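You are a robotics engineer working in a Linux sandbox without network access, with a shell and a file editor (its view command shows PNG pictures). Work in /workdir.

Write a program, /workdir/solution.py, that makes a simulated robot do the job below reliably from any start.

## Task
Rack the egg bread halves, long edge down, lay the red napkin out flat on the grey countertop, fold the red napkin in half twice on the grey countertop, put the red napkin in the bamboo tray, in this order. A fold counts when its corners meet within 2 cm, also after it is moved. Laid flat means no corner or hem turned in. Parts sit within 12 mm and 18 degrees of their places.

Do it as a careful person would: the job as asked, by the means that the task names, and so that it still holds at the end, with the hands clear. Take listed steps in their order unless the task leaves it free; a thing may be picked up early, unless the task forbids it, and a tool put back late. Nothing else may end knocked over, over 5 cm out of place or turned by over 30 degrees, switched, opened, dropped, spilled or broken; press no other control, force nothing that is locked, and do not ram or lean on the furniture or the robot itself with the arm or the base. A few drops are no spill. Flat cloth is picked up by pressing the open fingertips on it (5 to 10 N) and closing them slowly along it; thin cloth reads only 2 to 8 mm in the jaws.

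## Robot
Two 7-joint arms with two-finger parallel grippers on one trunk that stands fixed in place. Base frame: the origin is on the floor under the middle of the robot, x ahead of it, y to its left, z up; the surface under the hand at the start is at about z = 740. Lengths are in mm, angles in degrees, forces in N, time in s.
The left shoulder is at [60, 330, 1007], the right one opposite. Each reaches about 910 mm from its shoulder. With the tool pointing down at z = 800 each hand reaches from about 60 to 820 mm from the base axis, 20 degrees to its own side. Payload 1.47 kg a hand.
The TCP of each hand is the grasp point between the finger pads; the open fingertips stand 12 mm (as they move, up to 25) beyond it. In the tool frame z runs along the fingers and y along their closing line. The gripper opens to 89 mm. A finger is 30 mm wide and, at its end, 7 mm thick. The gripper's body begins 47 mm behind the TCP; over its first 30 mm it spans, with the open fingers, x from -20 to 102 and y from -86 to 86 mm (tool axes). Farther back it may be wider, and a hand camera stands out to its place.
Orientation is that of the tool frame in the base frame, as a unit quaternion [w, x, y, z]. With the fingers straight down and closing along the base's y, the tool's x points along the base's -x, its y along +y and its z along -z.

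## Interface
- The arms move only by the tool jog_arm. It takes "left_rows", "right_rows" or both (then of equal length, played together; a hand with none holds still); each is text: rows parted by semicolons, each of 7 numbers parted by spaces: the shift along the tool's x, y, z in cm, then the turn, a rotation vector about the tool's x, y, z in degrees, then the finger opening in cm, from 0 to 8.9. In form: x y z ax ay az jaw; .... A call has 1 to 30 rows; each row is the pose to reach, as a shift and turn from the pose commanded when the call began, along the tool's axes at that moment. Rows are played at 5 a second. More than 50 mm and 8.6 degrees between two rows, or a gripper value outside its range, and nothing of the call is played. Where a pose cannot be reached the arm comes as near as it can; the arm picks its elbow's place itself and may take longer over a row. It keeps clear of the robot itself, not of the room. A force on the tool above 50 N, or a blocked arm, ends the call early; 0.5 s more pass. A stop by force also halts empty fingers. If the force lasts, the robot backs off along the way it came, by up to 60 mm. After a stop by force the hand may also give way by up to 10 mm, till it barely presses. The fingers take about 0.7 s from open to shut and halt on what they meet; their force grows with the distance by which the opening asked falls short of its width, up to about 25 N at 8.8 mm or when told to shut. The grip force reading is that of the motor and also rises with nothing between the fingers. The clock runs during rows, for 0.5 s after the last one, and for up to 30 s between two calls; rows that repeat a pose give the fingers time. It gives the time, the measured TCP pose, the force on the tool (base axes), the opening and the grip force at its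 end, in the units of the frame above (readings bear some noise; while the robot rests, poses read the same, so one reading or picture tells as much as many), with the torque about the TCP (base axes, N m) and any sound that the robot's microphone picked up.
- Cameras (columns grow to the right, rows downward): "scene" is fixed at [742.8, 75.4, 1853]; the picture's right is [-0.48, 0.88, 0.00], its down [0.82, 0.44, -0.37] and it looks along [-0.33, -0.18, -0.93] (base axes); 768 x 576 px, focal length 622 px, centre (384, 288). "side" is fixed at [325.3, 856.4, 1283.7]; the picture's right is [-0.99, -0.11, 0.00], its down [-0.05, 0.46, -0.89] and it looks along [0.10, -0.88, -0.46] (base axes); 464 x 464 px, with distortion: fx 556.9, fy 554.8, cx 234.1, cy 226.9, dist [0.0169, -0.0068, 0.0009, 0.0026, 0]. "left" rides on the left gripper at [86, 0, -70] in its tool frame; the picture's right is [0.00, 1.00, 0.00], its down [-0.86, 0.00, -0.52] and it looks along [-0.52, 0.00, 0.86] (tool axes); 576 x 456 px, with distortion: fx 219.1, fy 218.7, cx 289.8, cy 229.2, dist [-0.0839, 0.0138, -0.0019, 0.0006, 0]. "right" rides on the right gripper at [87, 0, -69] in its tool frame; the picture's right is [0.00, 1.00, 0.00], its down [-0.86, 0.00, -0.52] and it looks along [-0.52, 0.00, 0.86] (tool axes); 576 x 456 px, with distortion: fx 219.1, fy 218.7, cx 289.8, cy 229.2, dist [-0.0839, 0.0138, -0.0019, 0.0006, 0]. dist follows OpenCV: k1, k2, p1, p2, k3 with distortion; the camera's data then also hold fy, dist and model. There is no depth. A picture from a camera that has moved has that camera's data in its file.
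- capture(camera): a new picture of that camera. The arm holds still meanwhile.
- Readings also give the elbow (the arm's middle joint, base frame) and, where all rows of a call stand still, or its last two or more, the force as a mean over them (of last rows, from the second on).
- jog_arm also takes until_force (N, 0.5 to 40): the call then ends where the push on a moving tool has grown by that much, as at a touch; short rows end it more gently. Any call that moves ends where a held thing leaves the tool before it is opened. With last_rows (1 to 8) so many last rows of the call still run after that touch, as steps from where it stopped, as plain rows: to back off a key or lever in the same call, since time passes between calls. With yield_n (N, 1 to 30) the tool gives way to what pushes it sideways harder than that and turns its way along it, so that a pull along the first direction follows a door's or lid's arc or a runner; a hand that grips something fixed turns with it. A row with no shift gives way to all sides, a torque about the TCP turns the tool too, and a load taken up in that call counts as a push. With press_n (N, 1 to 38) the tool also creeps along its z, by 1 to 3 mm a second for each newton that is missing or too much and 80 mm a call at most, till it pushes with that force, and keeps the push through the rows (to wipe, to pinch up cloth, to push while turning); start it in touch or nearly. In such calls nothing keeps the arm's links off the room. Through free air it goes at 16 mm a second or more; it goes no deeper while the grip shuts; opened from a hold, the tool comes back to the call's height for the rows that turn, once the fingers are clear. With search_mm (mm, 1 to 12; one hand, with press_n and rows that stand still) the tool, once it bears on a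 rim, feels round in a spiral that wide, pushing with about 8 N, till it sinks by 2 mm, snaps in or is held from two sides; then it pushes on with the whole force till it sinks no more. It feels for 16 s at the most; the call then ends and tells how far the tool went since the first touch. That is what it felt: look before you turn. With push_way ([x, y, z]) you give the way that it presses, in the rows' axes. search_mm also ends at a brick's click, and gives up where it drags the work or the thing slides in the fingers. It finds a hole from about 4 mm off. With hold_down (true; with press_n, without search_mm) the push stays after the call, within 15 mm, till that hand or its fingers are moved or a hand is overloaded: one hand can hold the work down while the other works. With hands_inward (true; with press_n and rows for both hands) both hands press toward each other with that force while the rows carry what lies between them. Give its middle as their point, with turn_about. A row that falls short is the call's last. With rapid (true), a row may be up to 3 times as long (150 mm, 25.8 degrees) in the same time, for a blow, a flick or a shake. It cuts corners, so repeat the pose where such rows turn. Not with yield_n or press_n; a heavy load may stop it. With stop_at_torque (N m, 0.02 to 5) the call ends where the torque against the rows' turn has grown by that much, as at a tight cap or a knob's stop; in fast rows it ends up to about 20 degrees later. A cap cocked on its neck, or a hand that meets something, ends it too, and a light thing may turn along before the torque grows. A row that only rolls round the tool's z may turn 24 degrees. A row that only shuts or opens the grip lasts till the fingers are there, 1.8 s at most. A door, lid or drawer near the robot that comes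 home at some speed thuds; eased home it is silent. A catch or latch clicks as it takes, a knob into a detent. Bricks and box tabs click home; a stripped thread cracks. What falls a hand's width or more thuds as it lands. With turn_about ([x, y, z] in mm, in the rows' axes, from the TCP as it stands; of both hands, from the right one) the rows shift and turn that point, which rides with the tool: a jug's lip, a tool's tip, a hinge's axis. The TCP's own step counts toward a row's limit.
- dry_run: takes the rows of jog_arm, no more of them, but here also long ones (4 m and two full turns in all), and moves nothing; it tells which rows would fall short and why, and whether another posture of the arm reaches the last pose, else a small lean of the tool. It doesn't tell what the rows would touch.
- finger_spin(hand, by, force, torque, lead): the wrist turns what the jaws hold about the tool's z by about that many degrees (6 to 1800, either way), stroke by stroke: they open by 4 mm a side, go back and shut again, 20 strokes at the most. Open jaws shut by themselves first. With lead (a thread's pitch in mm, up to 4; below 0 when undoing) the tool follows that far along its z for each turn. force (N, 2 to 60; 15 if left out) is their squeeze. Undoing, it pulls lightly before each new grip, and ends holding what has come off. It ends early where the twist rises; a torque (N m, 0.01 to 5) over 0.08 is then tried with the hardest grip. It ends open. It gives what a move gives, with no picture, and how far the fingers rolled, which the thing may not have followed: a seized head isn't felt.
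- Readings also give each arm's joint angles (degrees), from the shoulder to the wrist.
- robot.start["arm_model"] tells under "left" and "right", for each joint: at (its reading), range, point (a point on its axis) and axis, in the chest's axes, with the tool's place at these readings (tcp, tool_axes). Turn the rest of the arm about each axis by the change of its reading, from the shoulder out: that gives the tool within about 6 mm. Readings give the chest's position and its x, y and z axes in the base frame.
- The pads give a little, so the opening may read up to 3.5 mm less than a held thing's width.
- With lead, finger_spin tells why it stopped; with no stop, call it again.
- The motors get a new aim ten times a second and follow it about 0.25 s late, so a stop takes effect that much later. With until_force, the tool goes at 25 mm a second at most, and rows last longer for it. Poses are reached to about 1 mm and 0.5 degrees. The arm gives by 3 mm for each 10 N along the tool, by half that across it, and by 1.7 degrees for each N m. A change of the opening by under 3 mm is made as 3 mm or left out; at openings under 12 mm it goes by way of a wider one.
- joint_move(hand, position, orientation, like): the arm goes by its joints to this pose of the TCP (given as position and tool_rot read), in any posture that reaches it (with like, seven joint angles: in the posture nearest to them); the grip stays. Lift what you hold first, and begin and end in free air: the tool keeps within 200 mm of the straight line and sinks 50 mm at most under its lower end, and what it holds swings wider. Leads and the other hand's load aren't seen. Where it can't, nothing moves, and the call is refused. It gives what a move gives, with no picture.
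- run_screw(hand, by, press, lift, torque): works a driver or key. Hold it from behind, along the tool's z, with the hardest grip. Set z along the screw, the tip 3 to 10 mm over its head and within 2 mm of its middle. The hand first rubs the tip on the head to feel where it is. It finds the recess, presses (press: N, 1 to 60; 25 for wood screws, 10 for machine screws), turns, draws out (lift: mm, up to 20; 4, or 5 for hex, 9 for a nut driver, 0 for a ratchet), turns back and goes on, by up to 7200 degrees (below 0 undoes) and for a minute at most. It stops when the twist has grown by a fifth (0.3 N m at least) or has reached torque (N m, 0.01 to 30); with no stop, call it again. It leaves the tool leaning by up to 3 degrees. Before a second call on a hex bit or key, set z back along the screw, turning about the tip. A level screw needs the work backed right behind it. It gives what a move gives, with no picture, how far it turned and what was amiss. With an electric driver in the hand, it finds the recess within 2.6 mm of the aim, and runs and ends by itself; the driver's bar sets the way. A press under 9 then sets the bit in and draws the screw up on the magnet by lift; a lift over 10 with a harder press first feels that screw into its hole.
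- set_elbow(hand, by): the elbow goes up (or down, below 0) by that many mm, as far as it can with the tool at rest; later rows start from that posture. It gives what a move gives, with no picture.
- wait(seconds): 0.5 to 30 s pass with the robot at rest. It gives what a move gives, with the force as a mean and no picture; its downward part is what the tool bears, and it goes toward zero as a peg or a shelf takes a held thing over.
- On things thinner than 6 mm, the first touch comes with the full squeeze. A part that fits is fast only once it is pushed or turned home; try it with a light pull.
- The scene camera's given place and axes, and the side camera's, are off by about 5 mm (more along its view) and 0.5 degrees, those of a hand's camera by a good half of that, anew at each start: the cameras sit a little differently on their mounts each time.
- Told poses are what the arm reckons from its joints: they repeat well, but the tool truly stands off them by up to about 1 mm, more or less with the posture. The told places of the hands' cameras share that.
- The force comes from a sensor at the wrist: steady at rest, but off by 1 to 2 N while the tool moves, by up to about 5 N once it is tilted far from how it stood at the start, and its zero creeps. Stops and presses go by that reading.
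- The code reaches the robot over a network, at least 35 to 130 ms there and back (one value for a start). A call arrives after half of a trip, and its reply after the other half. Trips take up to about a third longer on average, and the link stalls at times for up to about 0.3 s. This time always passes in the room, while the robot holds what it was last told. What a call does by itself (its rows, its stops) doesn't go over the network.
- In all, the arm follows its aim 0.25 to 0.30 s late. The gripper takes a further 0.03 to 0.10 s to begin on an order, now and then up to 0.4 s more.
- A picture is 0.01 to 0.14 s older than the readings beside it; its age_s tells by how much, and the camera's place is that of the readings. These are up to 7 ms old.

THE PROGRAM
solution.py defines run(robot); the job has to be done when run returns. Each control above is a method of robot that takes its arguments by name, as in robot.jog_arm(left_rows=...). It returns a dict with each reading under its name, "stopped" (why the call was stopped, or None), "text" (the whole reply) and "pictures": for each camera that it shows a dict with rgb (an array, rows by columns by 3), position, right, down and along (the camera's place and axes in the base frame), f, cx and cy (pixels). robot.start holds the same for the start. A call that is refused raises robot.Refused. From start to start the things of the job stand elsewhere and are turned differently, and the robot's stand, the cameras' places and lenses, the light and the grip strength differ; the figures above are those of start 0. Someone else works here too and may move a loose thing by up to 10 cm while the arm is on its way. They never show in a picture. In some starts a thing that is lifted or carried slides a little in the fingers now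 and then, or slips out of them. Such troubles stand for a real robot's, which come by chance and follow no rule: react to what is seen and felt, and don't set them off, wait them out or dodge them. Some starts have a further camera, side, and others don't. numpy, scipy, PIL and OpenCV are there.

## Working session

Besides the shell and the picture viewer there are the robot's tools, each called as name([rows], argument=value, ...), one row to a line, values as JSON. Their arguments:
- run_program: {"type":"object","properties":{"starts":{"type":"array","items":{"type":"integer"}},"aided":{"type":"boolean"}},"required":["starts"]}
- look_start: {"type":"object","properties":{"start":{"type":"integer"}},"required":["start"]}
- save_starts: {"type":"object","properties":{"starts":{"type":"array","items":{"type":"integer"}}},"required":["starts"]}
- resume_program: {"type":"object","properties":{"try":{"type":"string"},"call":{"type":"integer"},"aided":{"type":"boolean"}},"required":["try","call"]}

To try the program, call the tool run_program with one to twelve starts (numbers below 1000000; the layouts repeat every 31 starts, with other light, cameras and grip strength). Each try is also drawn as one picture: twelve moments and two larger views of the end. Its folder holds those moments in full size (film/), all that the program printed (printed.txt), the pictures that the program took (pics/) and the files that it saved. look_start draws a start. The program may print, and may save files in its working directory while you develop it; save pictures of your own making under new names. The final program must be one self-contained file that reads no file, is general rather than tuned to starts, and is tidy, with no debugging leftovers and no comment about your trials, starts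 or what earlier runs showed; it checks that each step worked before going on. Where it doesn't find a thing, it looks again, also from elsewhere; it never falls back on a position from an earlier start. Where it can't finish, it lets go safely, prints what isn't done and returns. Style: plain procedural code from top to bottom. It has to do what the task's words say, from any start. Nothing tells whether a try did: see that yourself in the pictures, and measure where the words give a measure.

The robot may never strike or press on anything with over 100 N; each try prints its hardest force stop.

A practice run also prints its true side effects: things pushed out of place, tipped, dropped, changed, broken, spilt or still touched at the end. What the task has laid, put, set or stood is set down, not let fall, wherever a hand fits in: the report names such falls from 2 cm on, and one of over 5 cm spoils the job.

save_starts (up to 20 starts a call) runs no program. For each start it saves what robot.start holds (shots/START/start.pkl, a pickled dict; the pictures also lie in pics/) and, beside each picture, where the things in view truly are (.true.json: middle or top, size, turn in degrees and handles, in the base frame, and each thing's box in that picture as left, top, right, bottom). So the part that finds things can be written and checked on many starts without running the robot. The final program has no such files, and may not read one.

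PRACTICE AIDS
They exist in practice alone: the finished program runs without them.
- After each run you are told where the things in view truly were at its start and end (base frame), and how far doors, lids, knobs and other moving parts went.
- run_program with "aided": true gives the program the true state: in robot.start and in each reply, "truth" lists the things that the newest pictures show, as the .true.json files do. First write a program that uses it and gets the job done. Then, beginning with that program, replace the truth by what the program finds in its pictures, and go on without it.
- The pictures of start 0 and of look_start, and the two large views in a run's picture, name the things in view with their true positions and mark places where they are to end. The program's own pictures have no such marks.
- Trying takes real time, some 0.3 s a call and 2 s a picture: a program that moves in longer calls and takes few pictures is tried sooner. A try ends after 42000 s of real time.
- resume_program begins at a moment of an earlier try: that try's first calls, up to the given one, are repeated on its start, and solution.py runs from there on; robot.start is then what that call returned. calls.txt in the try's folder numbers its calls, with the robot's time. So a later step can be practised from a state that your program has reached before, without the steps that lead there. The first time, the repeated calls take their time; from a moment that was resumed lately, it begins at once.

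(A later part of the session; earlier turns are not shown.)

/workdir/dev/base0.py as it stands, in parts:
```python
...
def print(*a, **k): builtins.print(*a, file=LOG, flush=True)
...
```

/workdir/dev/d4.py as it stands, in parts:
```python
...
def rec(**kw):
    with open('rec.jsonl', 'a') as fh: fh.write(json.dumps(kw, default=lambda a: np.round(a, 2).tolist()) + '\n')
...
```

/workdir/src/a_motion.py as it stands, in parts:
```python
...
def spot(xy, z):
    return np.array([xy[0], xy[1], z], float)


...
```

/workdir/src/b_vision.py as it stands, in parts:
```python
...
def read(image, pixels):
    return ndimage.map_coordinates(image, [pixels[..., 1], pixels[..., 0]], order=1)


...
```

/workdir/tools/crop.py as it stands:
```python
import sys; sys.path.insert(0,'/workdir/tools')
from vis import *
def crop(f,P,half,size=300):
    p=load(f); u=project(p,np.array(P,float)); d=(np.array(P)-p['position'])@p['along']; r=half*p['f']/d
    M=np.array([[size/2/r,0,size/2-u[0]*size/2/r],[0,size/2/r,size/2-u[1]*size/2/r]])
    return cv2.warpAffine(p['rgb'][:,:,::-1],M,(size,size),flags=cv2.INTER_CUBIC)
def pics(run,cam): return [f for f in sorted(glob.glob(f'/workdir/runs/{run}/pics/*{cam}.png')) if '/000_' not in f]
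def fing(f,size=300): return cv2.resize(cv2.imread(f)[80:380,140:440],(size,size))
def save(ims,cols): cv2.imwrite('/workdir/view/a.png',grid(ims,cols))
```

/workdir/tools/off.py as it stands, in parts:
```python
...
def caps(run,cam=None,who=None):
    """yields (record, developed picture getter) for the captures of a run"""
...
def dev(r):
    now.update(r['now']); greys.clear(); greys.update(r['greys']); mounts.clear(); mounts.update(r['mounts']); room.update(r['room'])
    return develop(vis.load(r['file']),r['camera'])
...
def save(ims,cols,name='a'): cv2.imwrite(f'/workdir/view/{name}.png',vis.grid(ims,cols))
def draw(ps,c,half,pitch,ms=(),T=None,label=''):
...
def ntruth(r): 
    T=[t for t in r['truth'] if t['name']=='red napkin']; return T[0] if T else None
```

run_program(starts=[32,39,42,51,47,56,33,35,37,40,43,44], aided=true)

```text
start 32: the program ran to its end; ended at 357 s after 165 calls; force stops 0; side effects: none; picture: runs/031_start32/film.png
truly, at the start (base frame, mm): toast rack middle [621.0, -436.0, 761.0], turned 73.0 degrees; egg bread half middle [324.0, -228.0, 748.0], turned 98.0 degrees; egg bread half middle [421.0, -214.0, 748.0], turned -92.0 degrees; egg bread half middle [563.0, -163.0, 748.0], turned -90.0 degrees; egg bread half middle [652.0, -291.0, 748.0], turned -59.0 degrees; red napkin middle [562.0, 29.0, 755.0], its own corners [[536.0, -14.0, 741.0], [471.0, -16.0, 756.0], [493.0, 132.0, 741.0], [649.0, 20.0, 741.0]], 32% lying open; grey countertop top [598.0, 203.0, 740.0], turned 90.0 degrees; napkin tray top [400.0, -410.0, 745.0], turned -90.0 degrees; bamboo tray middle [400.0, -410.0, 755.0], turned -90.0 degrees
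truly, at the end (base frame, mm): toast rack middle [621.0, -436.0, 761.0], turned 73.0 degrees; egg bread half middle [324.0, -228.0, 748.0], turned 98.0 degrees; egg bread half middle [421.0, -214.0, 748.0], turned -92.0 degrees; egg bread half middle [563.0, -163.0, 748.0], turned -90.0 degrees; egg bread half middle [652.0, -291.0, 748.0], turned -59.0 degrees; red napkin middle [594.0, 74.0, 748.0], its own corners [[513.0, 149.0, 741.0], [589.0, -91.0, 766.0], [429.0, 10.0, 750.0], [595.0, 178.0, 743.0]], 49% lying open; grey countertop top [598.0, 203.0, 740.0], turned 90.0 degrees; napkin tray top [400.0, -410.0, 745.0], turned -90.0 degrees; bamboo tray middle [400.0, -410.0, 755.0], turned -90.0 degrees
0.32 0.82 0.95 0.94 0.85 0.64 0.47 0.49

start 39: the program ran to its end; ended at 339 s after 169 calls; force stops 0; side effects: none; picture: runs/031_start39/film.png
truly, at the start (base frame, mm): toast rack middle [611.0, -381.0, 761.0], turned -178.0 degrees; egg bread half middle [331.0, -206.0, 748.0], turned 166.0 degrees; egg bread half middle [459.0, -200.0, 748.0], turned -136.0 degrees; egg bread half middle [738.0, -155.0, 748.0], turned 156.0 degrees; egg bread half middle [580.0, -207.0, 748.0], turned 5.0 degrees; red napkin middle [557.0, 8.0, 757.0], its own corners [[520.0, -34.0, 740.0], [456.0, 16.0, 741.0], [509.0, 130.0, 741.0], [670.0, -21.0, 741.0]], 30% lying open; grey countertop top [598.0, 203.0, 740.0], turned 90.0 degrees; napkin tray top [397.0, -398.0, 745.0], turned -94.0 degrees; bamboo tray middle [397.0, -398.0, 755.0], turned -94.0 degrees
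truly, at the end (base frame, mm): toast rack middle [611.0, -381.0, 761.0], turned -178.0 degrees; egg bread half middle [331.0, -206.0, 748.0], turned 166.0 degrees; egg bread half middle [459.0, -200.0, 748.0], turned -136.0 degrees; egg bread half middle [738.0, -155.0, 748.0], turned 156.0 degrees; egg bread half middle [580.0, -207.0, 748.0], turned 5.0 degrees; red napkin middle [515.0, 61.0, 741.0], its own corners [[679.0, 227.0, 741.0], [683.0, -106.0, 741.0], [350.0, -103.0, 741.0], [351.0, 224.0, 741.0]], 98% lying open; grey countertop top [598.0, 203.0, 740.0], turned 90.0 degrees; napkin tray top [397.0, -398.0, 745.0], turned -94.0 degrees; bamboo tray middle [397.0, -398.0, 755.0], turned -94.0 degrees
0.3 0.7 0.88 0.95 0.97 0.92 0.91 0.98

start 42: the program ran to its end; ended at 363 s after 188 calls; force stops 0; side effects: none; picture: runs/031_start42/film.png
truly, at the start (base frame, mm): toast rack middle [762.0, -439.0, 761.0], turned -61.0 degrees; egg bread half middle [372.0, -214.0, 748.0], turned 120.0 degrees; egg bread half middle [464.0, -220.0, 748.0], turned -91.0 degrees; egg bread half middle [567.0, -245.0, 748.0], turned 159.0 degrees; egg bread half middle [775.0, -256.0, 748.0], turned -46.0 degrees; red napkin middle [613.0, -35.0, 757.0], its own corners [[579.0, -70.0, 741.0], [512.0, -23.0, 756.0], [633.0, 72.0, 742.0], [723.0, -107.0, 743.0]], 34% lying open; grey countertop top [648.0, 153.0, 740.0], turned 90.0 degrees; napkin tray top [460.0, -450.0, 745.0], turned -93.0 degrees; bamboo tray middle [460.0, -450.0, 755.0], turned -93.0 degrees
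truly, at the end (base frame, mm): toast rack middle [762.0, -439.0, 761.0], turned -61.0 degrees; egg bread half middle [372.0, -214.0, 748.0], turned 120.0 degrees; egg bread half middle [464.0, -220.0, 748.0], turned -91.0 degrees; egg bread half middle [567.0, -245.0, 748.0], turned 159.0 degrees; egg bread half middle [775.0, -256.0, 748.0], turned -46.0 degrees; red napkin middle [524.0, 63.0, 744.0], its own corners [[587.0, -69.0, 750.0], [362.0, -69.0, 741.0], [368.0, 236.0, 741.0], [660.0, 204.0, 741.0]], 84% lying open; grey countertop top [648.0, 153.0, 740.0], turned 90.0 degrees; napkin tray top [460.0, -450.0, 745.0], turned -93.0 degrees
0.34 0.91 0.93 1.0F 0.94 0.97 0.98 0.84

start 51: the program ran to its end; ended at 357 s after 173 calls; force stops 0; side effects: none; picture: runs/031_start51/film.png
truly, at the start (base frame, mm): toast rack middle [785.0, -358.0, 761.0], turned 85.0 degrees; egg bread half middle [404.0, -177.0, 748.0], turned 154.0 degrees; egg bread half middle [662.0, -407.0, 748.0], turned -94.0 degrees; egg bread half middle [720.0, -227.0, 748.0], turned -69.0 degrees; egg bread half middle [583.0, -195.0, 748.0], turned 95.0 degrees; red napkin middle [584.0, 16.0, 758.0], its own corners [[530.0, -11.0, 741.0], [502.0, 70.0, 743.0], [597.0, 100.0, 757.0], [670.0, -79.0, 741.0]], 24% lying open; grey countertop top [698.0, 203.0, 740.0], turned 90.0 degrees; napkin tray top [500.0, -410.0, 745.0], turned -90.0 degrees; bamboo tray middle [500.0, -410.0, 755.0], turned -90.0 degrees
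truly, at the end (base frame, mm): toast rack middle [785.0, -358.0, 761.0], turned 85.0 degrees; egg bread half middle [404.0, -177.0, 748.0], turned 154.0 degrees; egg bread half middle [662.0, -407.0, 748.0], turned -94.0 degrees; egg bread half middle [720.0, -227.0, 748.0], turned -69.0 degrees; egg bread half middle [583.0, -195.0, 748.0], turned 95.0 degrees; red napkin middle [547.0, 75.0, 742.0], its own corners [[708.0, -90.0, 745.0], [388.0, -87.0, 742.0], [393.0, 197.0, 741.0], [701.0, 228.0, 762.0]], 92% lying open; grey countertop top [698.0, 203.0, 740.0], turned 90.0 degrees; napkin tray top [500.0, -410.0, 745.0], turned -90.0 degrees; bamboo tray middle [500.0, -410.0, 755.0], turned -90.0 degrees
0.24 0.51 0.78 0.96 0.98F 0.88 0.81 0.92

start 47: the program ran to its end; ended at 340 s after 159 calls; force stops 0; side effects: none; picture: runs/031_start47/film.png
truly, at the start (base frame, mm): toast rack middle [684.0, -419.0, 761.0], turned -52.0 degrees; egg bread half middle [257.0, -259.0, 748.0], turned -157.0 degrees; egg bread half middle [353.0, -220.0, 748.0], turned -92.0 degrees; egg bread half middle [436.0, -233.0, 748.0], turned -83.0 degrees; egg bread half middle [647.0, -223.0, 748.0], turned 65.0 degrees; red napkin middle [443.0, 1.0, 761.0], its own corners [[414.0, -40.0, 741.0], [382.0, 42.0, 789.0], [391.0, 67.0, 751.0], [532.0, -49.0, 741.0]], 24% lying open; grey countertop top [548.0, 153.0, 740.0], turned 90.0 degrees; napkin tray top [340.0, -452.0, 745.0], turned -84.0 degrees; bamboo tray middle [340.0, -452.0, 755.0], turned -84.0 degrees
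truly, at the end (base frame, mm): toast rack middle [684.0, -419.0, 761.0], turned -52.0 degrees; egg bread half middle [257.0, -259.0, 748.0], turned -157.0 degrees; egg bread half middle [353.0, -220.0, 748.0], turned -92.0 degrees; egg bread half middle [436.0, -233.0, 748.0], turned -83.0 degrees; egg bread half middle [647.0, -223.0, 748.0], turned 65.0 degrees; red napkin middle [520.0, 64.0, 742.0], its own corners [[357.0, -109.0, 741.0], [356.0, 226.0, 741.0], [682.0, 235.0, 742.0], [683.0, -84.0, 756.0]], 94% lying open; grey countertop top [548.0, 153.0, 740.0], turned 90.0 degrees; napkin tray top [340.0, -452.0, 745.0], turned -84.0 degrees
0.24 0.85 0.96 0.98 0.98 0.97F 1.0F 0.94

start 56: the program ran to its end; ended at 346 s after 167 calls; force stops 0; side effects: none; picture: runs/031_start56/film.png
truly, at the start (base frame, mm): toast rack middle [585.0, -844.0, 761.0], turned 97.0 degrees; egg bread half middle [272.0, -542.0, 748.0], turned -81.0 degrees; egg bread half middle [351.0, -627.0, 748.0], turned -88.0 degrees; egg bread half middle [762.0, -501.0, 748.0], turned -46.0 degrees; egg bread half middle [536.0, -639.0, 748.0], turned 30.0 degrees; red napkin middle [470.0, -405.0, 757.0], its own corners [[414.0, -424.0, 741.0], [382.0, -362.0, 757.0], [480.0, -279.0, 741.0], [555.0, -511.0, 741.0]], 34% lying open; grey countertop top [548.0, -247.0, 740.0], turned 90.0 degrees; napkin tray top [328.0, -866.0, 745.0], turned -91.0 degrees; bamboo tray middle [328.0, -866.0, 755.0], turned -91.0 degrees
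truly, at the end (base frame, mm): toast rack middle [585.0, -844.0, 761.0], turned 97.0 degrees; egg bread half middle [272.0, -542.0, 748.0], turned -81.0 degrees; egg bread half middle [351.0, -627.0, 748.0], turned -88.0 degrees; egg bread half middle [762.0, -501.0, 748.0], turned -46.0 degrees; egg bread half middle [536.0, -639.0, 748.0], turned 30.0 degrees; red napkin middle [524.0, 50.0, 742.0], its own corners [[374.0, -127.0, 743.0], [347.0, 202.0, 741.0], [683.0, 228.0, 741.0], [687.0, -106.0, 741.0]], 97% lying open; grey countertop top [548.0, -247.0, 740.0], turned 90.0 degrees; napkin tray top [328.0, -866.0, 745.0], turned -91.0 degrees
  one hand right [ 479. -314.]
0.34 0.84 0.93 0.97F 0.97 0.98F 0.88 0.97

start 33: the program ran to its end; ended at 358 s after 181 calls; force stops 0; side effects: none; picture: runs/031_start33/film.png
truly, at the start (base frame, mm): toast rack middle [723.0, -414.0, 761.0], turned 27.0 degrees; egg bread half middle [360.0, -208.0, 748.0], turned 59.0 degrees; egg bread half middle [456.0, -247.0, 748.0], turned 84.0 degrees; egg bread half middle [708.0, -230.0, 748.0], turned -76.0 degrees; egg bread half middle [554.0, -209.0, 748.0], turned 19.0 degrees; red napkin middle [571.0, -47.0, 754.0], its own corners [[523.0, -76.0, 740.0], [475.0, -7.0, 741.0], [631.0, 27.0, 747.0], [643.0, -168.0, 741.0]], 36% lying open; grey countertop top [648.0, 153.0, 740.0], turned 90.0 degrees; napkin tray top [496.0, -435.0, 745.0], turned -86.0 degrees; bamboo tray middle [496.0, -435.0, 755.0], turned -86.0 degrees
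truly, at the end (base frame, mm): toast rack middle [723.0, -414.0, 761.0], turned 27.0 degrees; egg bread half middle [360.0, -208.0, 748.0], turned 59.0 degrees; egg bread half middle [456.0, -247.0, 748.0], turned 84.0 degrees; egg bread half middle [708.0, -230.0, 748.0], turned -76.0 degrees; egg bread half middle [554.0, -209.0, 748.0], turned 19.0 degrees; red napkin middle [556.0, 60.0, 742.0], its own corners [[651.0, 232.0, 743.0], [712.0, -61.0, 766.0], [401.0, -119.0, 741.0], [392.0, 217.0, 741.0]], 89% lying open; grey countertop top [648.0, 153.0, 740.0], turned 90.0 degrees; napkin tray top [496.0, -435.0, 745.0], turned -86.0 degrees
0.36 0.72 0.98F 0.84 0.89 0.88 0.85 0.89

start 35: the program ran to its end; ended at 375 s after 174 calls; force stops 0; side effects: none; picture: runs/031_start35/film.png
truly, at the start (base frame, mm): toast rack middle [690.0, -426.0, 761.0], turned -7.0 degrees; egg bread half middle [413.0, -158.0, 748.0], turned 2.0 degrees; egg bread half middle [326.0, -59.0, 748.0], turned 105.0 degrees; egg bread half middle [700.0, -228.0, 748.0], turned 6.0 degrees; egg bread half middle [559.0, -234.0, 748.0], turned 115.0 degrees; red napkin middle [524.0, 42.0, 755.0], its own corners [[500.0, -5.0, 741.0], [424.0, 37.0, 741.0], [461.0, 136.0, 741.0], [643.0, 17.0, 741.0]], 33% lying open; grey countertop top [598.0, 203.0, 740.0], turned 90.0 degrees; napkin tray top [438.0, -413.0, 745.0], turned -89.0 degrees; bamboo tray middle [438.0, -413.0, 755.0], turned -89.0 degrees
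truly, at the end (base frame, mm): toast rack middle [690.0, -426.0, 761.0], turned -7.0 degrees; egg bread half middle [413.0, -158.0, 748.0], turned 2.0 degrees; egg bread half middle [325.0, -60.0, 748.0], turned 102.0 degrees; egg bread half middle [700.0, -228.0, 748.0], turned 6.0 degrees; egg bread half middle [559.0, -234.0, 748.0], turned 115.0 degrees; red napkin middle [533.0, 80.0, 742.0], its own corners [[706.0, 210.0, 749.0], [685.0, -97.0, 742.0], [353.0, -74.0, 741.0], [415.0, 225.0, 750.0]], 95% lying open; grey countertop top [598.0, 203.0, 740.0], turned 90.0 degrees; napkin tray top [438.0, -413.0, 745.0], turned -89.0 degrees; bamboo tray middle [438.0, -413.0, 755.0], turned -89.0 degrees
0.33 0.94 0.96 0.93 0.95 0.82 0.95 0.95

start 37: the program ran to its end; ended at 362 s after 177 calls; force stops 0; side effects: none; picture: runs/031_start37/film.png
truly, at the start (base frame, mm): toast rack middle [694.0, -312.0, 761.0], turned 120.0 degrees; egg bread half middle [295.0, -9.0, 748.0], turned 20.0 degrees; egg bread half middle [312.0, -163.0, 748.0], turned -110.0 degrees; egg bread half middle [406.0, -141.0, 748.0], turned 106.0 degrees; egg bread half middle [604.0, -139.0, 748.0], turned -81.0 degrees; red napkin middle [477.0, 77.0, 753.0], its own corners [[436.0, 42.0, 741.0], [382.0, 112.0, 741.0], [465.0, 225.0, 741.0], [607.0, -10.0, 741.0]], 38% lying open; grey countertop top [548.0, 253.0, 740.0], turned 90.0 degrees; napkin tray top [329.0, -362.0, 745.0], turned -88.0 degrees; bamboo tray middle [329.0, -362.0, 755.0], turned -88.0 degrees
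truly, at the end (base frame, mm): toast rack middle [694.0, -312.0, 761.0], turned 120.0 degrees; egg bread half middle [295.0, -9.0, 748.0], turned 20.0 degrees; egg bread half middle [312.0, -163.0, 748.0], turned -110.0 degrees; egg bread half middle [414.0, -160.0, 748.0], turned 113.0 degrees; egg bread half middle [637.0, -154.0, 748.0], turned -9.0 degrees; red napkin middle [523.0, 69.0, 741.0], its own corners [[360.0, 239.0, 741.0], [693.0, 227.0, 741.0], [688.0, -88.0, 745.0], [374.0, -76.0, 741.0]], 96% lying open; grey countertop top [548.0, 253.0, 740.0], turned 90.0 degrees; napkin tray top [329.0, -362.0, 745.0], turned -88.0 degrees; bamboo tray middle [329.0, -362.0, 755.0], turned -88.0 degrees
0.38 0.95 0.97 0.98 0.96 0.99 0.94 0.96

start 40: the program ran to its end; ended at 336 s after 163 calls; force stops 0; side effects: none; picture: runs/031_start40/film.png
truly, at the start (base frame, mm): toast rack middle [775.0, -483.0, 761.0], turned 168.0 degrees; egg bread half middle [372.0, -147.0, 748.0], turned -69.0 degrees; egg bread half middle [723.0, -257.0, 748.0], turned -92.0 degrees; egg bread half middle [598.0, -224.0, 748.0], turned -71.0 degrees; egg bread half middle [480.0, -208.0, 748.0], turned 71.0 degrees; red napkin middle [540.0, -10.0, 756.0], its own corners [[509.0, -53.0, 741.0], [445.0, -16.0, 751.0], [481.0, 116.0, 741.0], [653.0, -61.0, 745.0]], 34% lying open; grey countertop top [648.0, 153.0, 740.0], turned 90.0 degrees; napkin tray top [433.0, -420.0, 745.0], turned -88.0 degrees; bamboo tray middle [433.0, -420.0, 755.0], turned -88.0 degrees
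truly, at the end (base frame, mm): toast rack middle [775.0, -483.0, 761.0], turned 168.0 degrees; egg bread half middle [371.0, -173.0, 748.0], turned -73.0 degrees; egg bread half middle [723.0, -257.0, 748.0], turned -92.0 degrees; egg bread half middle [598.0, -224.0, 748.0], turned -71.0 degrees; egg bread half middle [480.0, -208.0, 748.0], turned 71.0 degrees; red napkin middle [529.0, 76.0, 741.0], its own corners [[692.0, -93.0, 744.0], [422.0, -87.0, 741.0], [427.0, 246.0, 741.0], [693.0, 240.0, 745.0]], 90% lying open; grey countertop top [648.0, 153.0, 740.0], turned 90.0 degrees; napkin tray top [433.0, -420.0, 745.0], turned -88.0 degrees; bamboo tray middle [433.0, -420.0, 755.0], turned -88.0 degrees
0.34 0.9 0.97 0.95 0.98 0.93 0.96 0.9

start 43: the program ran to its end; ended at 376 s after 180 calls; force stops 0; side effects: none; picture: runs/031_start43/film.png
truly, at the start (base frame, mm): toast rack middle [734.0, -372.0, 761.0], turned 111.0 degrees; egg bread half middle [384.0, -220.0, 748.0], turned 177.0 degrees; egg bread half middle [747.0, -176.0, 748.0], turned 30.0 degrees; egg bread half middle [497.0, -233.0, 748.0], turned -91.0 degrees; egg bread half middle [607.0, -203.0, 748.0], turned 80.0 degrees; red napkin middle [485.0, 8.0, 756.0], its own corners [[452.0, -25.0, 740.0], [394.0, 37.0, 749.0], [514.0, 175.0, 741.0], [586.0, -76.0, 745.0]], 35% lying open; grey countertop top [598.0, 203.0, 740.0], turned 90.0 degrees; napkin tray top [400.0, -410.0, 745.0], turned -90.0 degrees; bamboo tray middle [400.0, -410.0, 755.0], turned -90.0 degrees
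truly, at the end (base frame, mm): toast rack middle [734.0, -372.0, 761.0], turned 111.0 degrees; egg bread half middle [384.0, -220.0, 748.0], turned 177.0 degrees; egg bread half middle [747.0, -176.0, 748.0], turned 30.0 degrees; egg bread half middle [497.0, -233.0, 748.0], turned -91.0 degrees; egg bread half middle [607.0, -203.0, 748.0], turned 80.0 degrees; red napkin middle [523.0, 69.0, 741.0], its own corners [[695.0, -87.0, 749.0], [367.0, -106.0, 741.0], [355.0, 227.0, 747.0], [685.0, 239.0, 743.0]], 98% lying open; grey countertop top [598.0, 203.0, 740.0], turned 90.0 degrees; napkin tray top [400.0, -410.0, 745.0], turned -90.0 degrees; bamboo tray middle [400.0, -410.0, 755.0], turned -90.0 degrees
0.35 0.96F 0.93 0.98F 0.86 0.83 0.99 0.98

start 44: the program ran to its end; ended at 370 s after 175 calls; force stops 0; side effects: none; picture: runs/031_start44/film.png
truly, at the start (base frame, mm): toast rack middle [694.0, -342.0, 761.0], turned 89.0 degrees; egg bread half middle [282.0, -254.0, 748.0], turned -91.0 degrees; egg bread half middle [378.0, -211.0, 748.0], turned -96.0 degrees; egg bread half middle [453.0, -248.0, 748.0], turned -93.0 degrees; egg bread half middle [648.0, -216.0, 748.0], turned 75.0 degrees; red napkin middle [507.0, -27.0, 755.0], its own corners [[476.0, -79.0, 741.0], [409.0, -45.0, 754.0], [504.0, 61.0, 741.0], [645.0, -81.0, 742.0]], 36% lying open; grey countertop top [548.0, 153.0, 740.0], turned 90.0 degrees; napkin tray top [366.0, -444.0, 745.0], turned -92.0 degrees; bamboo tray middle [366.0, -444.0, 755.0], turned -92.0 degrees
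truly, at the end (base frame, mm): toast rack middle [694.0, -342.0, 761.0], turned 89.0 degrees; egg bread half middle [282.0, -254.0, 748.0], turned -91.0 degrees; egg bread half middle [378.0, -211.0, 748.0], turned -96.0 degrees; egg bread half middle [453.0, -248.0, 748.0], turned -93.0 degrees; egg bread half middle [648.0, -216.0, 748.0], turned 75.0 degrees; red napkin middle [517.0, 59.0, 741.0], its own corners [[360.0, -105.0, 741.0], [348.0, 222.0, 741.0], [681.0, 229.0, 741.0], [685.0, -105.0, 741.0]], 99% lying open; grey countertop top [548.0, 153.0, 740.0], turned 90.0 degrees; napkin tray top [366.0, -444.0, 745.0], turned -92.0 degrees
0.36 0.78 0.99F 1.0F 0.96F 1.0F 0.97 0.99F
```

```bash
cd /workdir; cat > tools/recs.py <<'E'
import json,glob,sys,numpy as np
R=[]
for d in sorted(glob.glob(f'/workdir/runs/{sys.argv[1]}_start*')):
    try: R+=[dict(json.loads(l),s=d.split('start')[-1]) for l in open(d+'/rec.jsonl')]
    except FileNotFoundError: pass
E
cat > /tmp/t.py <<'E'
exec(open('/workdir/tools/recs.py').read())
for b in (0,1):
    P=[(h,*v) for r in R if r['bias']==b and r['before']>0.8 for h,v in r['pinch'][0].items()]
    print('bias',b,'n',len(P),'miss',sum(p[3]<1.3 for p in P),'jam',sum(p[2]>4.5 for p in P), 'thick',sum(p[3]>2.5 for p in P))
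    print('  tq miss',sorted((p[0][0],round(p[1],2)) for p in P if p[3]<1.3)); 
    for h in ('left','right'): print('  tq ok',h,np.percentile([p[1] for p in P if p[3]>=1.3 and p[0]==h],[0,25,50,75,100]).round(2))
rows=[]
for r in R:
    if r['corners']<2 or 'hang' not in r: continue
    H=np.array(r['hang']); o=np.argsort(H[:,2]); t=sorted(o[:2],key=lambda i:-H[i,1]); g=sorted(o[2:],key=lambda i:-H[i,1]); S=np.array(r['scores'])
    rows.append((r['toe'],r['bias'],r['way'],r['land'],r['s']+'.'+str(r['n']),r['before'],'m' if 'missed' in r else '-',round(r['gap'][1]),H[t].round().astype(int).tolist(),(S[t]*100).astype(int).tolist(),(S[g]*100).astype(int).tolist(),r['open'],'F'*r['flat']))
for x in sorted(rows): print(*[str(v).replace(' ','') for v in x])
E
python3 /tmp/t.py 031
```

```text
bias 0 n 70 miss 18 jam 32 thick 4
  tq miss [('l', -0.01), ('l', -0.01), ('l', 0.05), ('l', 0.05), ('l', 0.06), ('r', -0.02), ('r', -0.0), ('r', 0.02), ('r', 0.05), ('r', 0.06), ('r', 0.08), ('r', 0.08), ('r', 0.09), ('r', 0.1), ('r', 0.1), ('r', 0.12), ('r', 0.12), ('r', 0.2)]
  tq ok left [-0.2  -0.05  0.01  0.05  0.14]
  tq ok right [-0.13 -0.02  0.05  0.07  0.15]
bias 1 n 60 miss 0 jam 0 thick 1
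  tq miss []
  tq ok left [-0.24 -0.03  0.01  0.05  0.18]
  tq ok right [-0.01  0.03  0.07  0.11  0.18]
0 0 -1 B 32.1 0.82 - 241 [[-14,112,-301],[-56,-183,-279]] [53,88] [91,90] 0.95 
0 0 -1 B 33.4 0.89 m 257 [[-22,173,-262],[-34,-152,-275]] [0,61] [56,87] 0.88 
0 0 -1 B 39.2 0.88 m 278 [[0,140,-275],[-27,-181,-282]] [0,87] [85,88] 0.95 
0 0 -1 B 40.3 0.95 m 259 [[-41,151,-282],[-30,-170,-276]] [82,85] [86,69] 0.98 
0 0 -1 B 42.4 0.94 m 258 [[-17,156,-296],[-63,-159,-270]] [89,86] [87,66] 0.97 
0 0 -1 B 47.1 0.85 - 240 [[-50,151,-289],[-24,-168,-278]] [75,87] [87,84] 0.96 
0 0 -1 B 56.3 0.97 m 257 [[-14,185,-292],[-34,-147,-294]] [88,87] [86,64] 0.97 
0 0 1 B 40.2 0.97 - 238 [[-19,162,-296],[-1,-163,-299]] [87,74] [86,61] 0.95 
0 0 1 C 37.0 0.38 - 238 [[-17,148,-290],[25,-152,-282]] [77,80] [81,88] 0.95 
0 0 1 C 37.1 0.95 m 254 [[-35,159,-287],[-8,-165,-286]] [82,81] [85,75] 0.97 
0 0 1 C 39.3 0.95 - 238 [[-9,193,-254],[-13,-125,-294]] [87,89] [51,89] 0.97 
0 0 1 C 42.5 0.97 m 255 [[-33,160,-294],[-18,-167,-279]] [87,81] [87,62] 0.98 
0 0 1 C 43.5 0.83 - 240 [[-43,162,-288],[-27,-156,-291]] [79,85] [85,90] 0.99 
0 0 1 C 44.6 0.97 - 238 [[-25,165,-285],[0,-140,-295]] [85,86] [85,89] 0.99 F
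0 0 1 C 56.2 0.93 - 237 [[-20,173,-279],[17,-143,-295]] [88,86] [89,85] 0.97 F
0 1 -1 B 33.1 0.72 - 241 [[-42,151,-278],[-12,-168,-273]] [90,86] [86,88] 0.98 F
0 1 -1 B 35.3 0.93 - 241 [[-22,135,-248],[-39,-137,-285]] [50,87] [89,68] 0.95 
0 1 -1 B 42.1 0.91 - 241 [[-7,159,-281],[-28,-152,-287]] [86,87] [85,0] 0.93 
0 1 -1 B 43.1 0.96 - 241 [[-20,169,-288],[-33,-161,-283]] [89,89] [88,0] 0.93 
0 1 -1 B 44.3 1.0 - 240 [[-17,176,-287],[-23,-153,-286]] [85,86] [87,88] 0.96 F
0 1 -1 B 47.4 0.98 - 240 [[-25,159,-292],[-34,-166,-282]] [85,86] [89,89] 0.97 F
0 1 -1 B 51.2 0.78 - 244 [[-32,159,-253],[-37,-126,-298]] [79,85] [83,87] 0.96 
0 1 1 B 40.6 0.96 - 240 [[-11,166,-290],[-18,-151,-290]] [68,67] [90,90] 0.9 
0 1 1 B 51.3 0.96 - 239 [[-11,164,-290],[-25,-152,-298]] [82,86] [83,89] 0.98 F
0 1 1 C 37.4 0.96 - 238 [[-17,171,-289],[-21,-162,-286]] [78,88] [0,89] 0.99 
0 1 1 C 37.5 0.99 - 237 [[-2,155,-274],[-37,-145,-300]] [0,88] [55,87] 0.94 
0 1 1 C 39.6 0.91 - 239 [[4,131,-280],[-22,-167,-289]] [85,75] [85,90] 0.98 
0 1 1 C 42.0 0.34 m 221 [[-31,131,-320],[-46,-142,-287]] [87,88] [62,85] 0.91 
0 1 1 C 43.0 0.35 - 239 [[-28,141,-294],[2,-156,-283]] [88,89] [89,86] 0.96 F
0 1 1 C 44.2 0.99 - 239 [[-47,143,-291],[-19,-178,-288]] [87,88] [84,87] 1.0 F
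0 1 1 C 47.5 0.97 - 239 [[-20,160,-284],[-16,-172,-285]] [89,89] [90,88] 1.0 F
0 1 1 C 56.6 0.88 - 238 [[-18,142,-286],[-26,-182,-262]] [88,84] [88,85] 0.97 
30 0 -1 B 32.2 0.95 - 234 [[-2,109,-302],[-7,-161,-284]] [54,89] [86,0] 0.94 
30 0 -1 B 33.6 0.85 m 244 [[8,160,-265],[-38,-138,-275]] [53,0] [84,88] 0.89 
30 0 -1 B 37.2 0.97 m 247 [[14,150,-287],[-22,-101,-350]] [87,79] [85,85] 0.98 
30 0 -1 B 37.3 0.98 m 245 [[-17,144,-294],[-12,-117,-332]] [80,86] [77,86] 0.96 
30 0 -1 B 39.1 0.7 - 232 [[14,133,-281],[-32,-153,-284]] [67,60] [90,88] 0.88 
30 0 -1 B 42.6 0.98 m 246 [[-17,134,-288],[0,-163,-254]] [66,57] [85,57] 0.84 
30 0 -1 B 44.5 1.0 m 285 [[-30,150,-289],[-15,-174,-252]] [88,86] [85,54] 0.97 
30 0 -1 B 47.2 0.96 - 250 [[5,184,-278],[-9,-116,-335]] [76,86] [89,68] 0.98 
30 0 -1 B 51.4 0.98 - 235 [[-57,164,-276],[-32,-131,-293]] [67,62] [67,86] 0.88 
30 0 -1 B 51.5 0.88 - 243 [[-94,117,-272],[-80,-157,-219]] [76,68] [84,0] 0.81 
30 0 -1 B 56.1 0.84 - 229 [[-5,167,-286],[-25,-147,-278]] [89,87] [91,0] 0.93 
30 0 1 B 40.0 0.34 - 226 [[-31,117,-300],[-8,-131,-251]] [90,0] [88,88] 0.9 
30 0 1 B 40.1 0.9 - 231 [[-21,155,-295],[-10,-132,-292]] [91,73] [87,89] 0.97 
30 0 1 C 43.6 0.99 m 248 [[-14,168,-297],[-17,-136,-332]] [81,88] [90,66] 0.98 
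30 0 1 C 44.4 0.96 - 229 [[-11,154,-289],[3,-148,-305]] [87,89] [89,87] 1.0 F
30 1 -1 B 35.1 0.94 - 233 [[-34,131,-255],[-71,-151,-276]] [0,88] [91,70] 0.96 
30 1 -1 B 39.4 0.97 - 234 [[13,137,-266],[4,-165,-284]] [0,89] [89,88] 0.92 
30 1 -1 B 39.5 0.92 - 234 [[3,146,-268],[-23,-168,-283]] [52,87] [66,91] 0.91 
30 1 -1 B 42.3 1.0 - 229 [[12,140,-281],[-33,-142,-283]] [84,86] [87,87] 0.94 
30 1 -1 B 43.3 0.98 - 228 [[11,144,-281],[-32,-149,-284]] [76,88] [87,64] 0.86 
30 1 -1 B 44.1 0.78 - 230 [[-27,147,-276],[-60,-144,-282]] [82,87] [90,87] 0.99 F
30 1 -1 B 47.6 1.0 - 230 [[-37,166,-287],[-28,-156,-280]] [89,73] [89,90] 0.94 
30 1 -1 B 56.5 0.98 - 230 [[-10,176,-278],[-24,-147,-285]] [88,86] [87,0] 0.88 
30 1 1 B 33.2 0.98 - 226 [[5,149,-294],[-9,-147,-294]] [81,90] [85,89] 0.84 
30 1 1 B 33.3 0.84 - 237 [[17,129,-284],[-29,-135,-308]] [71,89] [64,87] 0.89 
30 1 1 B 40.4 0.98 - 228 [[15,140,-284],[-19,-130,-294]] [87,68] [90,88] 0.93 
30 1 1 B 40.5 0.93 - 231 [[13,144,-284],[-4,-138,-292]] [84,59] [86,87] 0.96 
30 1 1 C 37.6 0.94 - 259 [[5,169,-273],[3,-107,-283]] [82,0] [87,76] 0.96 
30 1 1 C 42.2 0.93 - 228 [[-25,155,-293],[-36,-116,-305]] [86,87] [89,85] 1.0 F
30 1 1 C 43.2 0.93 - 232 [[-49,158,-291],[-15,-125,-293]] [88,86] [90,90] 0.98 F
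30 1 1 C 56.4 0.97 - 226 [[-30,137,-291],[9,-150,-283]] [87,82] [87,87] 0.98 F
```

```bash
cd /workdir; cat > /tmp/t.py <<'E'
exec(open('/workdir/tools/recs.py').read())
for r in R:
    if r['s'] in('44','47') and r['corners']==2: print(r['way'],r['toe'],np.round(r['hang']).astype(int).tolist())
E
python3 /tmp/t.py 031; grep -A3 -B3 'lay_out cap camera=scene' runs/031_start44/log.txt | sed -n 17,23p | cut -c1-200
cat > /tmp/v.py <<'E'
exec(open('/workdir/tools/off.py').read())
import crop
ims=[]
for s in (44,47):
  for r in caps(f'031_start{s}','scene','lay_out')[2:6]:
    T=ntruth(r); ims.append(crop.crop(r['file'],np.mean(T['own_corners'],0),230,320))
save(ims,4)
E
python3 /tmp/v.py
```

```text
-1 30 [[-20, -122, -35], [-12, 125, -39], [-27, 147, -276], [-60, -144, -282]]
1 0 [[-19, -178, -288], [-47, 143, -291], [-6, 130, -42], [-8, -127, -41]]
-1 0 [[-9, -127, -39], [-7, 123, -43], [-17, 176, -287], [-23, -153, -286]]
1 30 [[3, -148, -305], [-11, 154, -289], [-11, 130, -38], [-8, -120, -45]]
-1 30 [[-20, -136, -58], [-13, 155, -38], [-30, 150, -289], [-15, -174, -252]]
1 0 [[0, -140, -295], [-25, 165, -285], [-8, 124, -43], [-7, -133, -37]]
-1 0 [[-18, -118, -50], [-6, 123, -45], [-50, 151, -289], [-24, -168, -278]]
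-1 30 [[5, -134, -40], [-13, 135, -39], [5, 184, -278], [-9, -116, -335]]
-1 0 [[-7, -128, -37], [-7, 122, -43], [-25, 159, -292], [-34, -166, -282]]
1 0 [[-16, -172, -285], [-20, 160, -284], [-4, 134, -32], [-5, -128, -41]]
-1 30 [[-14, -130, -33], [-10, 124, -41], [-37, 166, -287], [-28, -156, -280]]
59 1148s t=133.6 tauten jog until_force=2.5 |l [390,186,1099] y-0 l0,0 F[0.6,-1.6,-0.8] j1.9/27.8 q7=20 STOP stopped in row 6 (left hand): the force on the tool changed by as much as was asked; the c
60 1160s t=134.7 tauten jog  |l [390,186,1099] y-0 l0,0 F[0.7,-2.0,-0.7] j1.9/27.7 q7=20 |r [390,-54,1100] y-0 l0,-0 F[0.4,1.9,0.1] j1.9/28.1 q7=38
61 1192s t=137.5 together jog  |l [176,180,1099] y0 l26,0 F[0.6,-0.7,-1.0] j1.9/28.1 q7=28 |r [175,-59,1100] y-0 l26,-0 F[0.2,0.8,0.0] j1.9/28.1 q7=44
62 1196s t=None lay_out cap camera=scene nap [[156,-118,812],[128,203,809],[169,190,1058],[167,-67,1059]] 0.16
63 1262s t=143.5 together jog  |l [670,179,768] y-0 l-0,-0 F[0.7,-0.5,-0.6] j1.9/28.2 q7=18 |r [670,-59,768] y0 l0,0 F[0.4,0.3,0.6] j1.9/27.8 q7=29
64 1276s t=144.5 smooth_off jog press_n=4 |l [670,179,766] y-0 l-0,-0 F[-0.1,0.0,2.2] j1.9/27.6 q7=18 T[-0.03,-0.03,-0.01] |r [670,-59,766] y0 l0,0 F[-0.4,-0.3,3.6] j1.9/27.5 q7=29 T[0.03,-0.05,-0.0]
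65 1303s t=147.2 smooth_off jog press_n=4 |l [671,199,765] y-0 l0,0 F[-0.1,-1.8,3.9] j44.5/0.8 q7=16 T[-0.02,-0.13,-0.0] |r [670,-80,766] y0 l0,-0 F[0.6,1.7,3.1] j44.0/0.3 q7=27 T[0.07,-0.08,-0.01]
```

View /workdir/view/a.png

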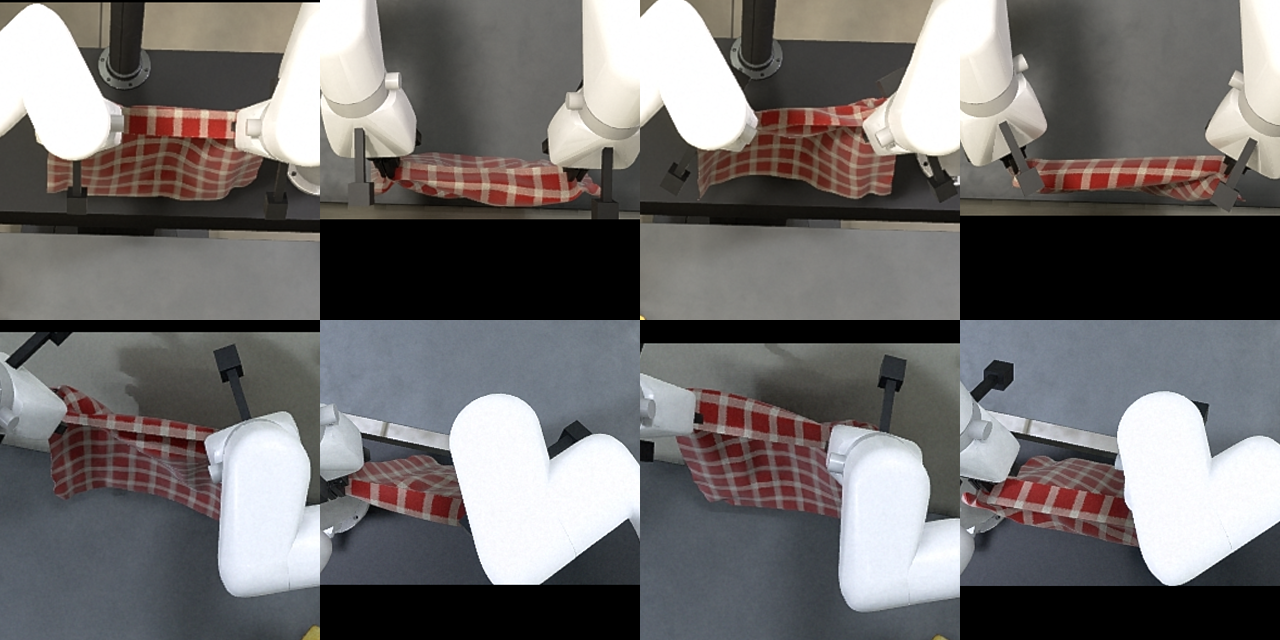

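```bash
cd /workdir; cat > tools/ears.py <<'E'
exec(open('/workdir/tools/off.py').read())
exec(open('/workdir/tools/recs.py').read())
ims=[]; cache={}
for r in R:
    if 'hang' not in r or not eval(sys.argv[2]): continue
    if r['s'] not in cache:
        C=caps(f"{sys.argv[1]}_start{r['s']}",who='view_napkin'); cache[r['s']]=list(zip(C[::2],C[1::2]))
    for a,b in cache[r['s']]:
        T=ntruth(b) or ntruth(a); Q=np.array(T['own_corners'],float)
        if np.abs(Q-spot(a['room']['work'],741)-r['after']).max()<1.1: break
    else: continue
    ps={x['camera']:dev(x) for x in (a,b)}; c=np.array(a['room']['napkin']); H=np.array(r['hang'])
    for i,q in enumerate(Q):
        if r['scores'][i]>0.8: continue
        ims.append((H[i,2]<-150,draw([ps['left' if q[1]>c[1] else 'right']],q[:2],64,0.8,(),[q],f"{r['s']}.{r['n']} {'T' if H[i,2]<-150 else 'G'}{r['way']}{r['land']} z{q[2]-741:.0f}")))
save([i for _,i in sorted(ims,key=lambda t:t[0])][:48],8)
E
python3 tools/ears.py 031 "r['bias']==1 and r['corners']==2"
```

```text
(no output)
```

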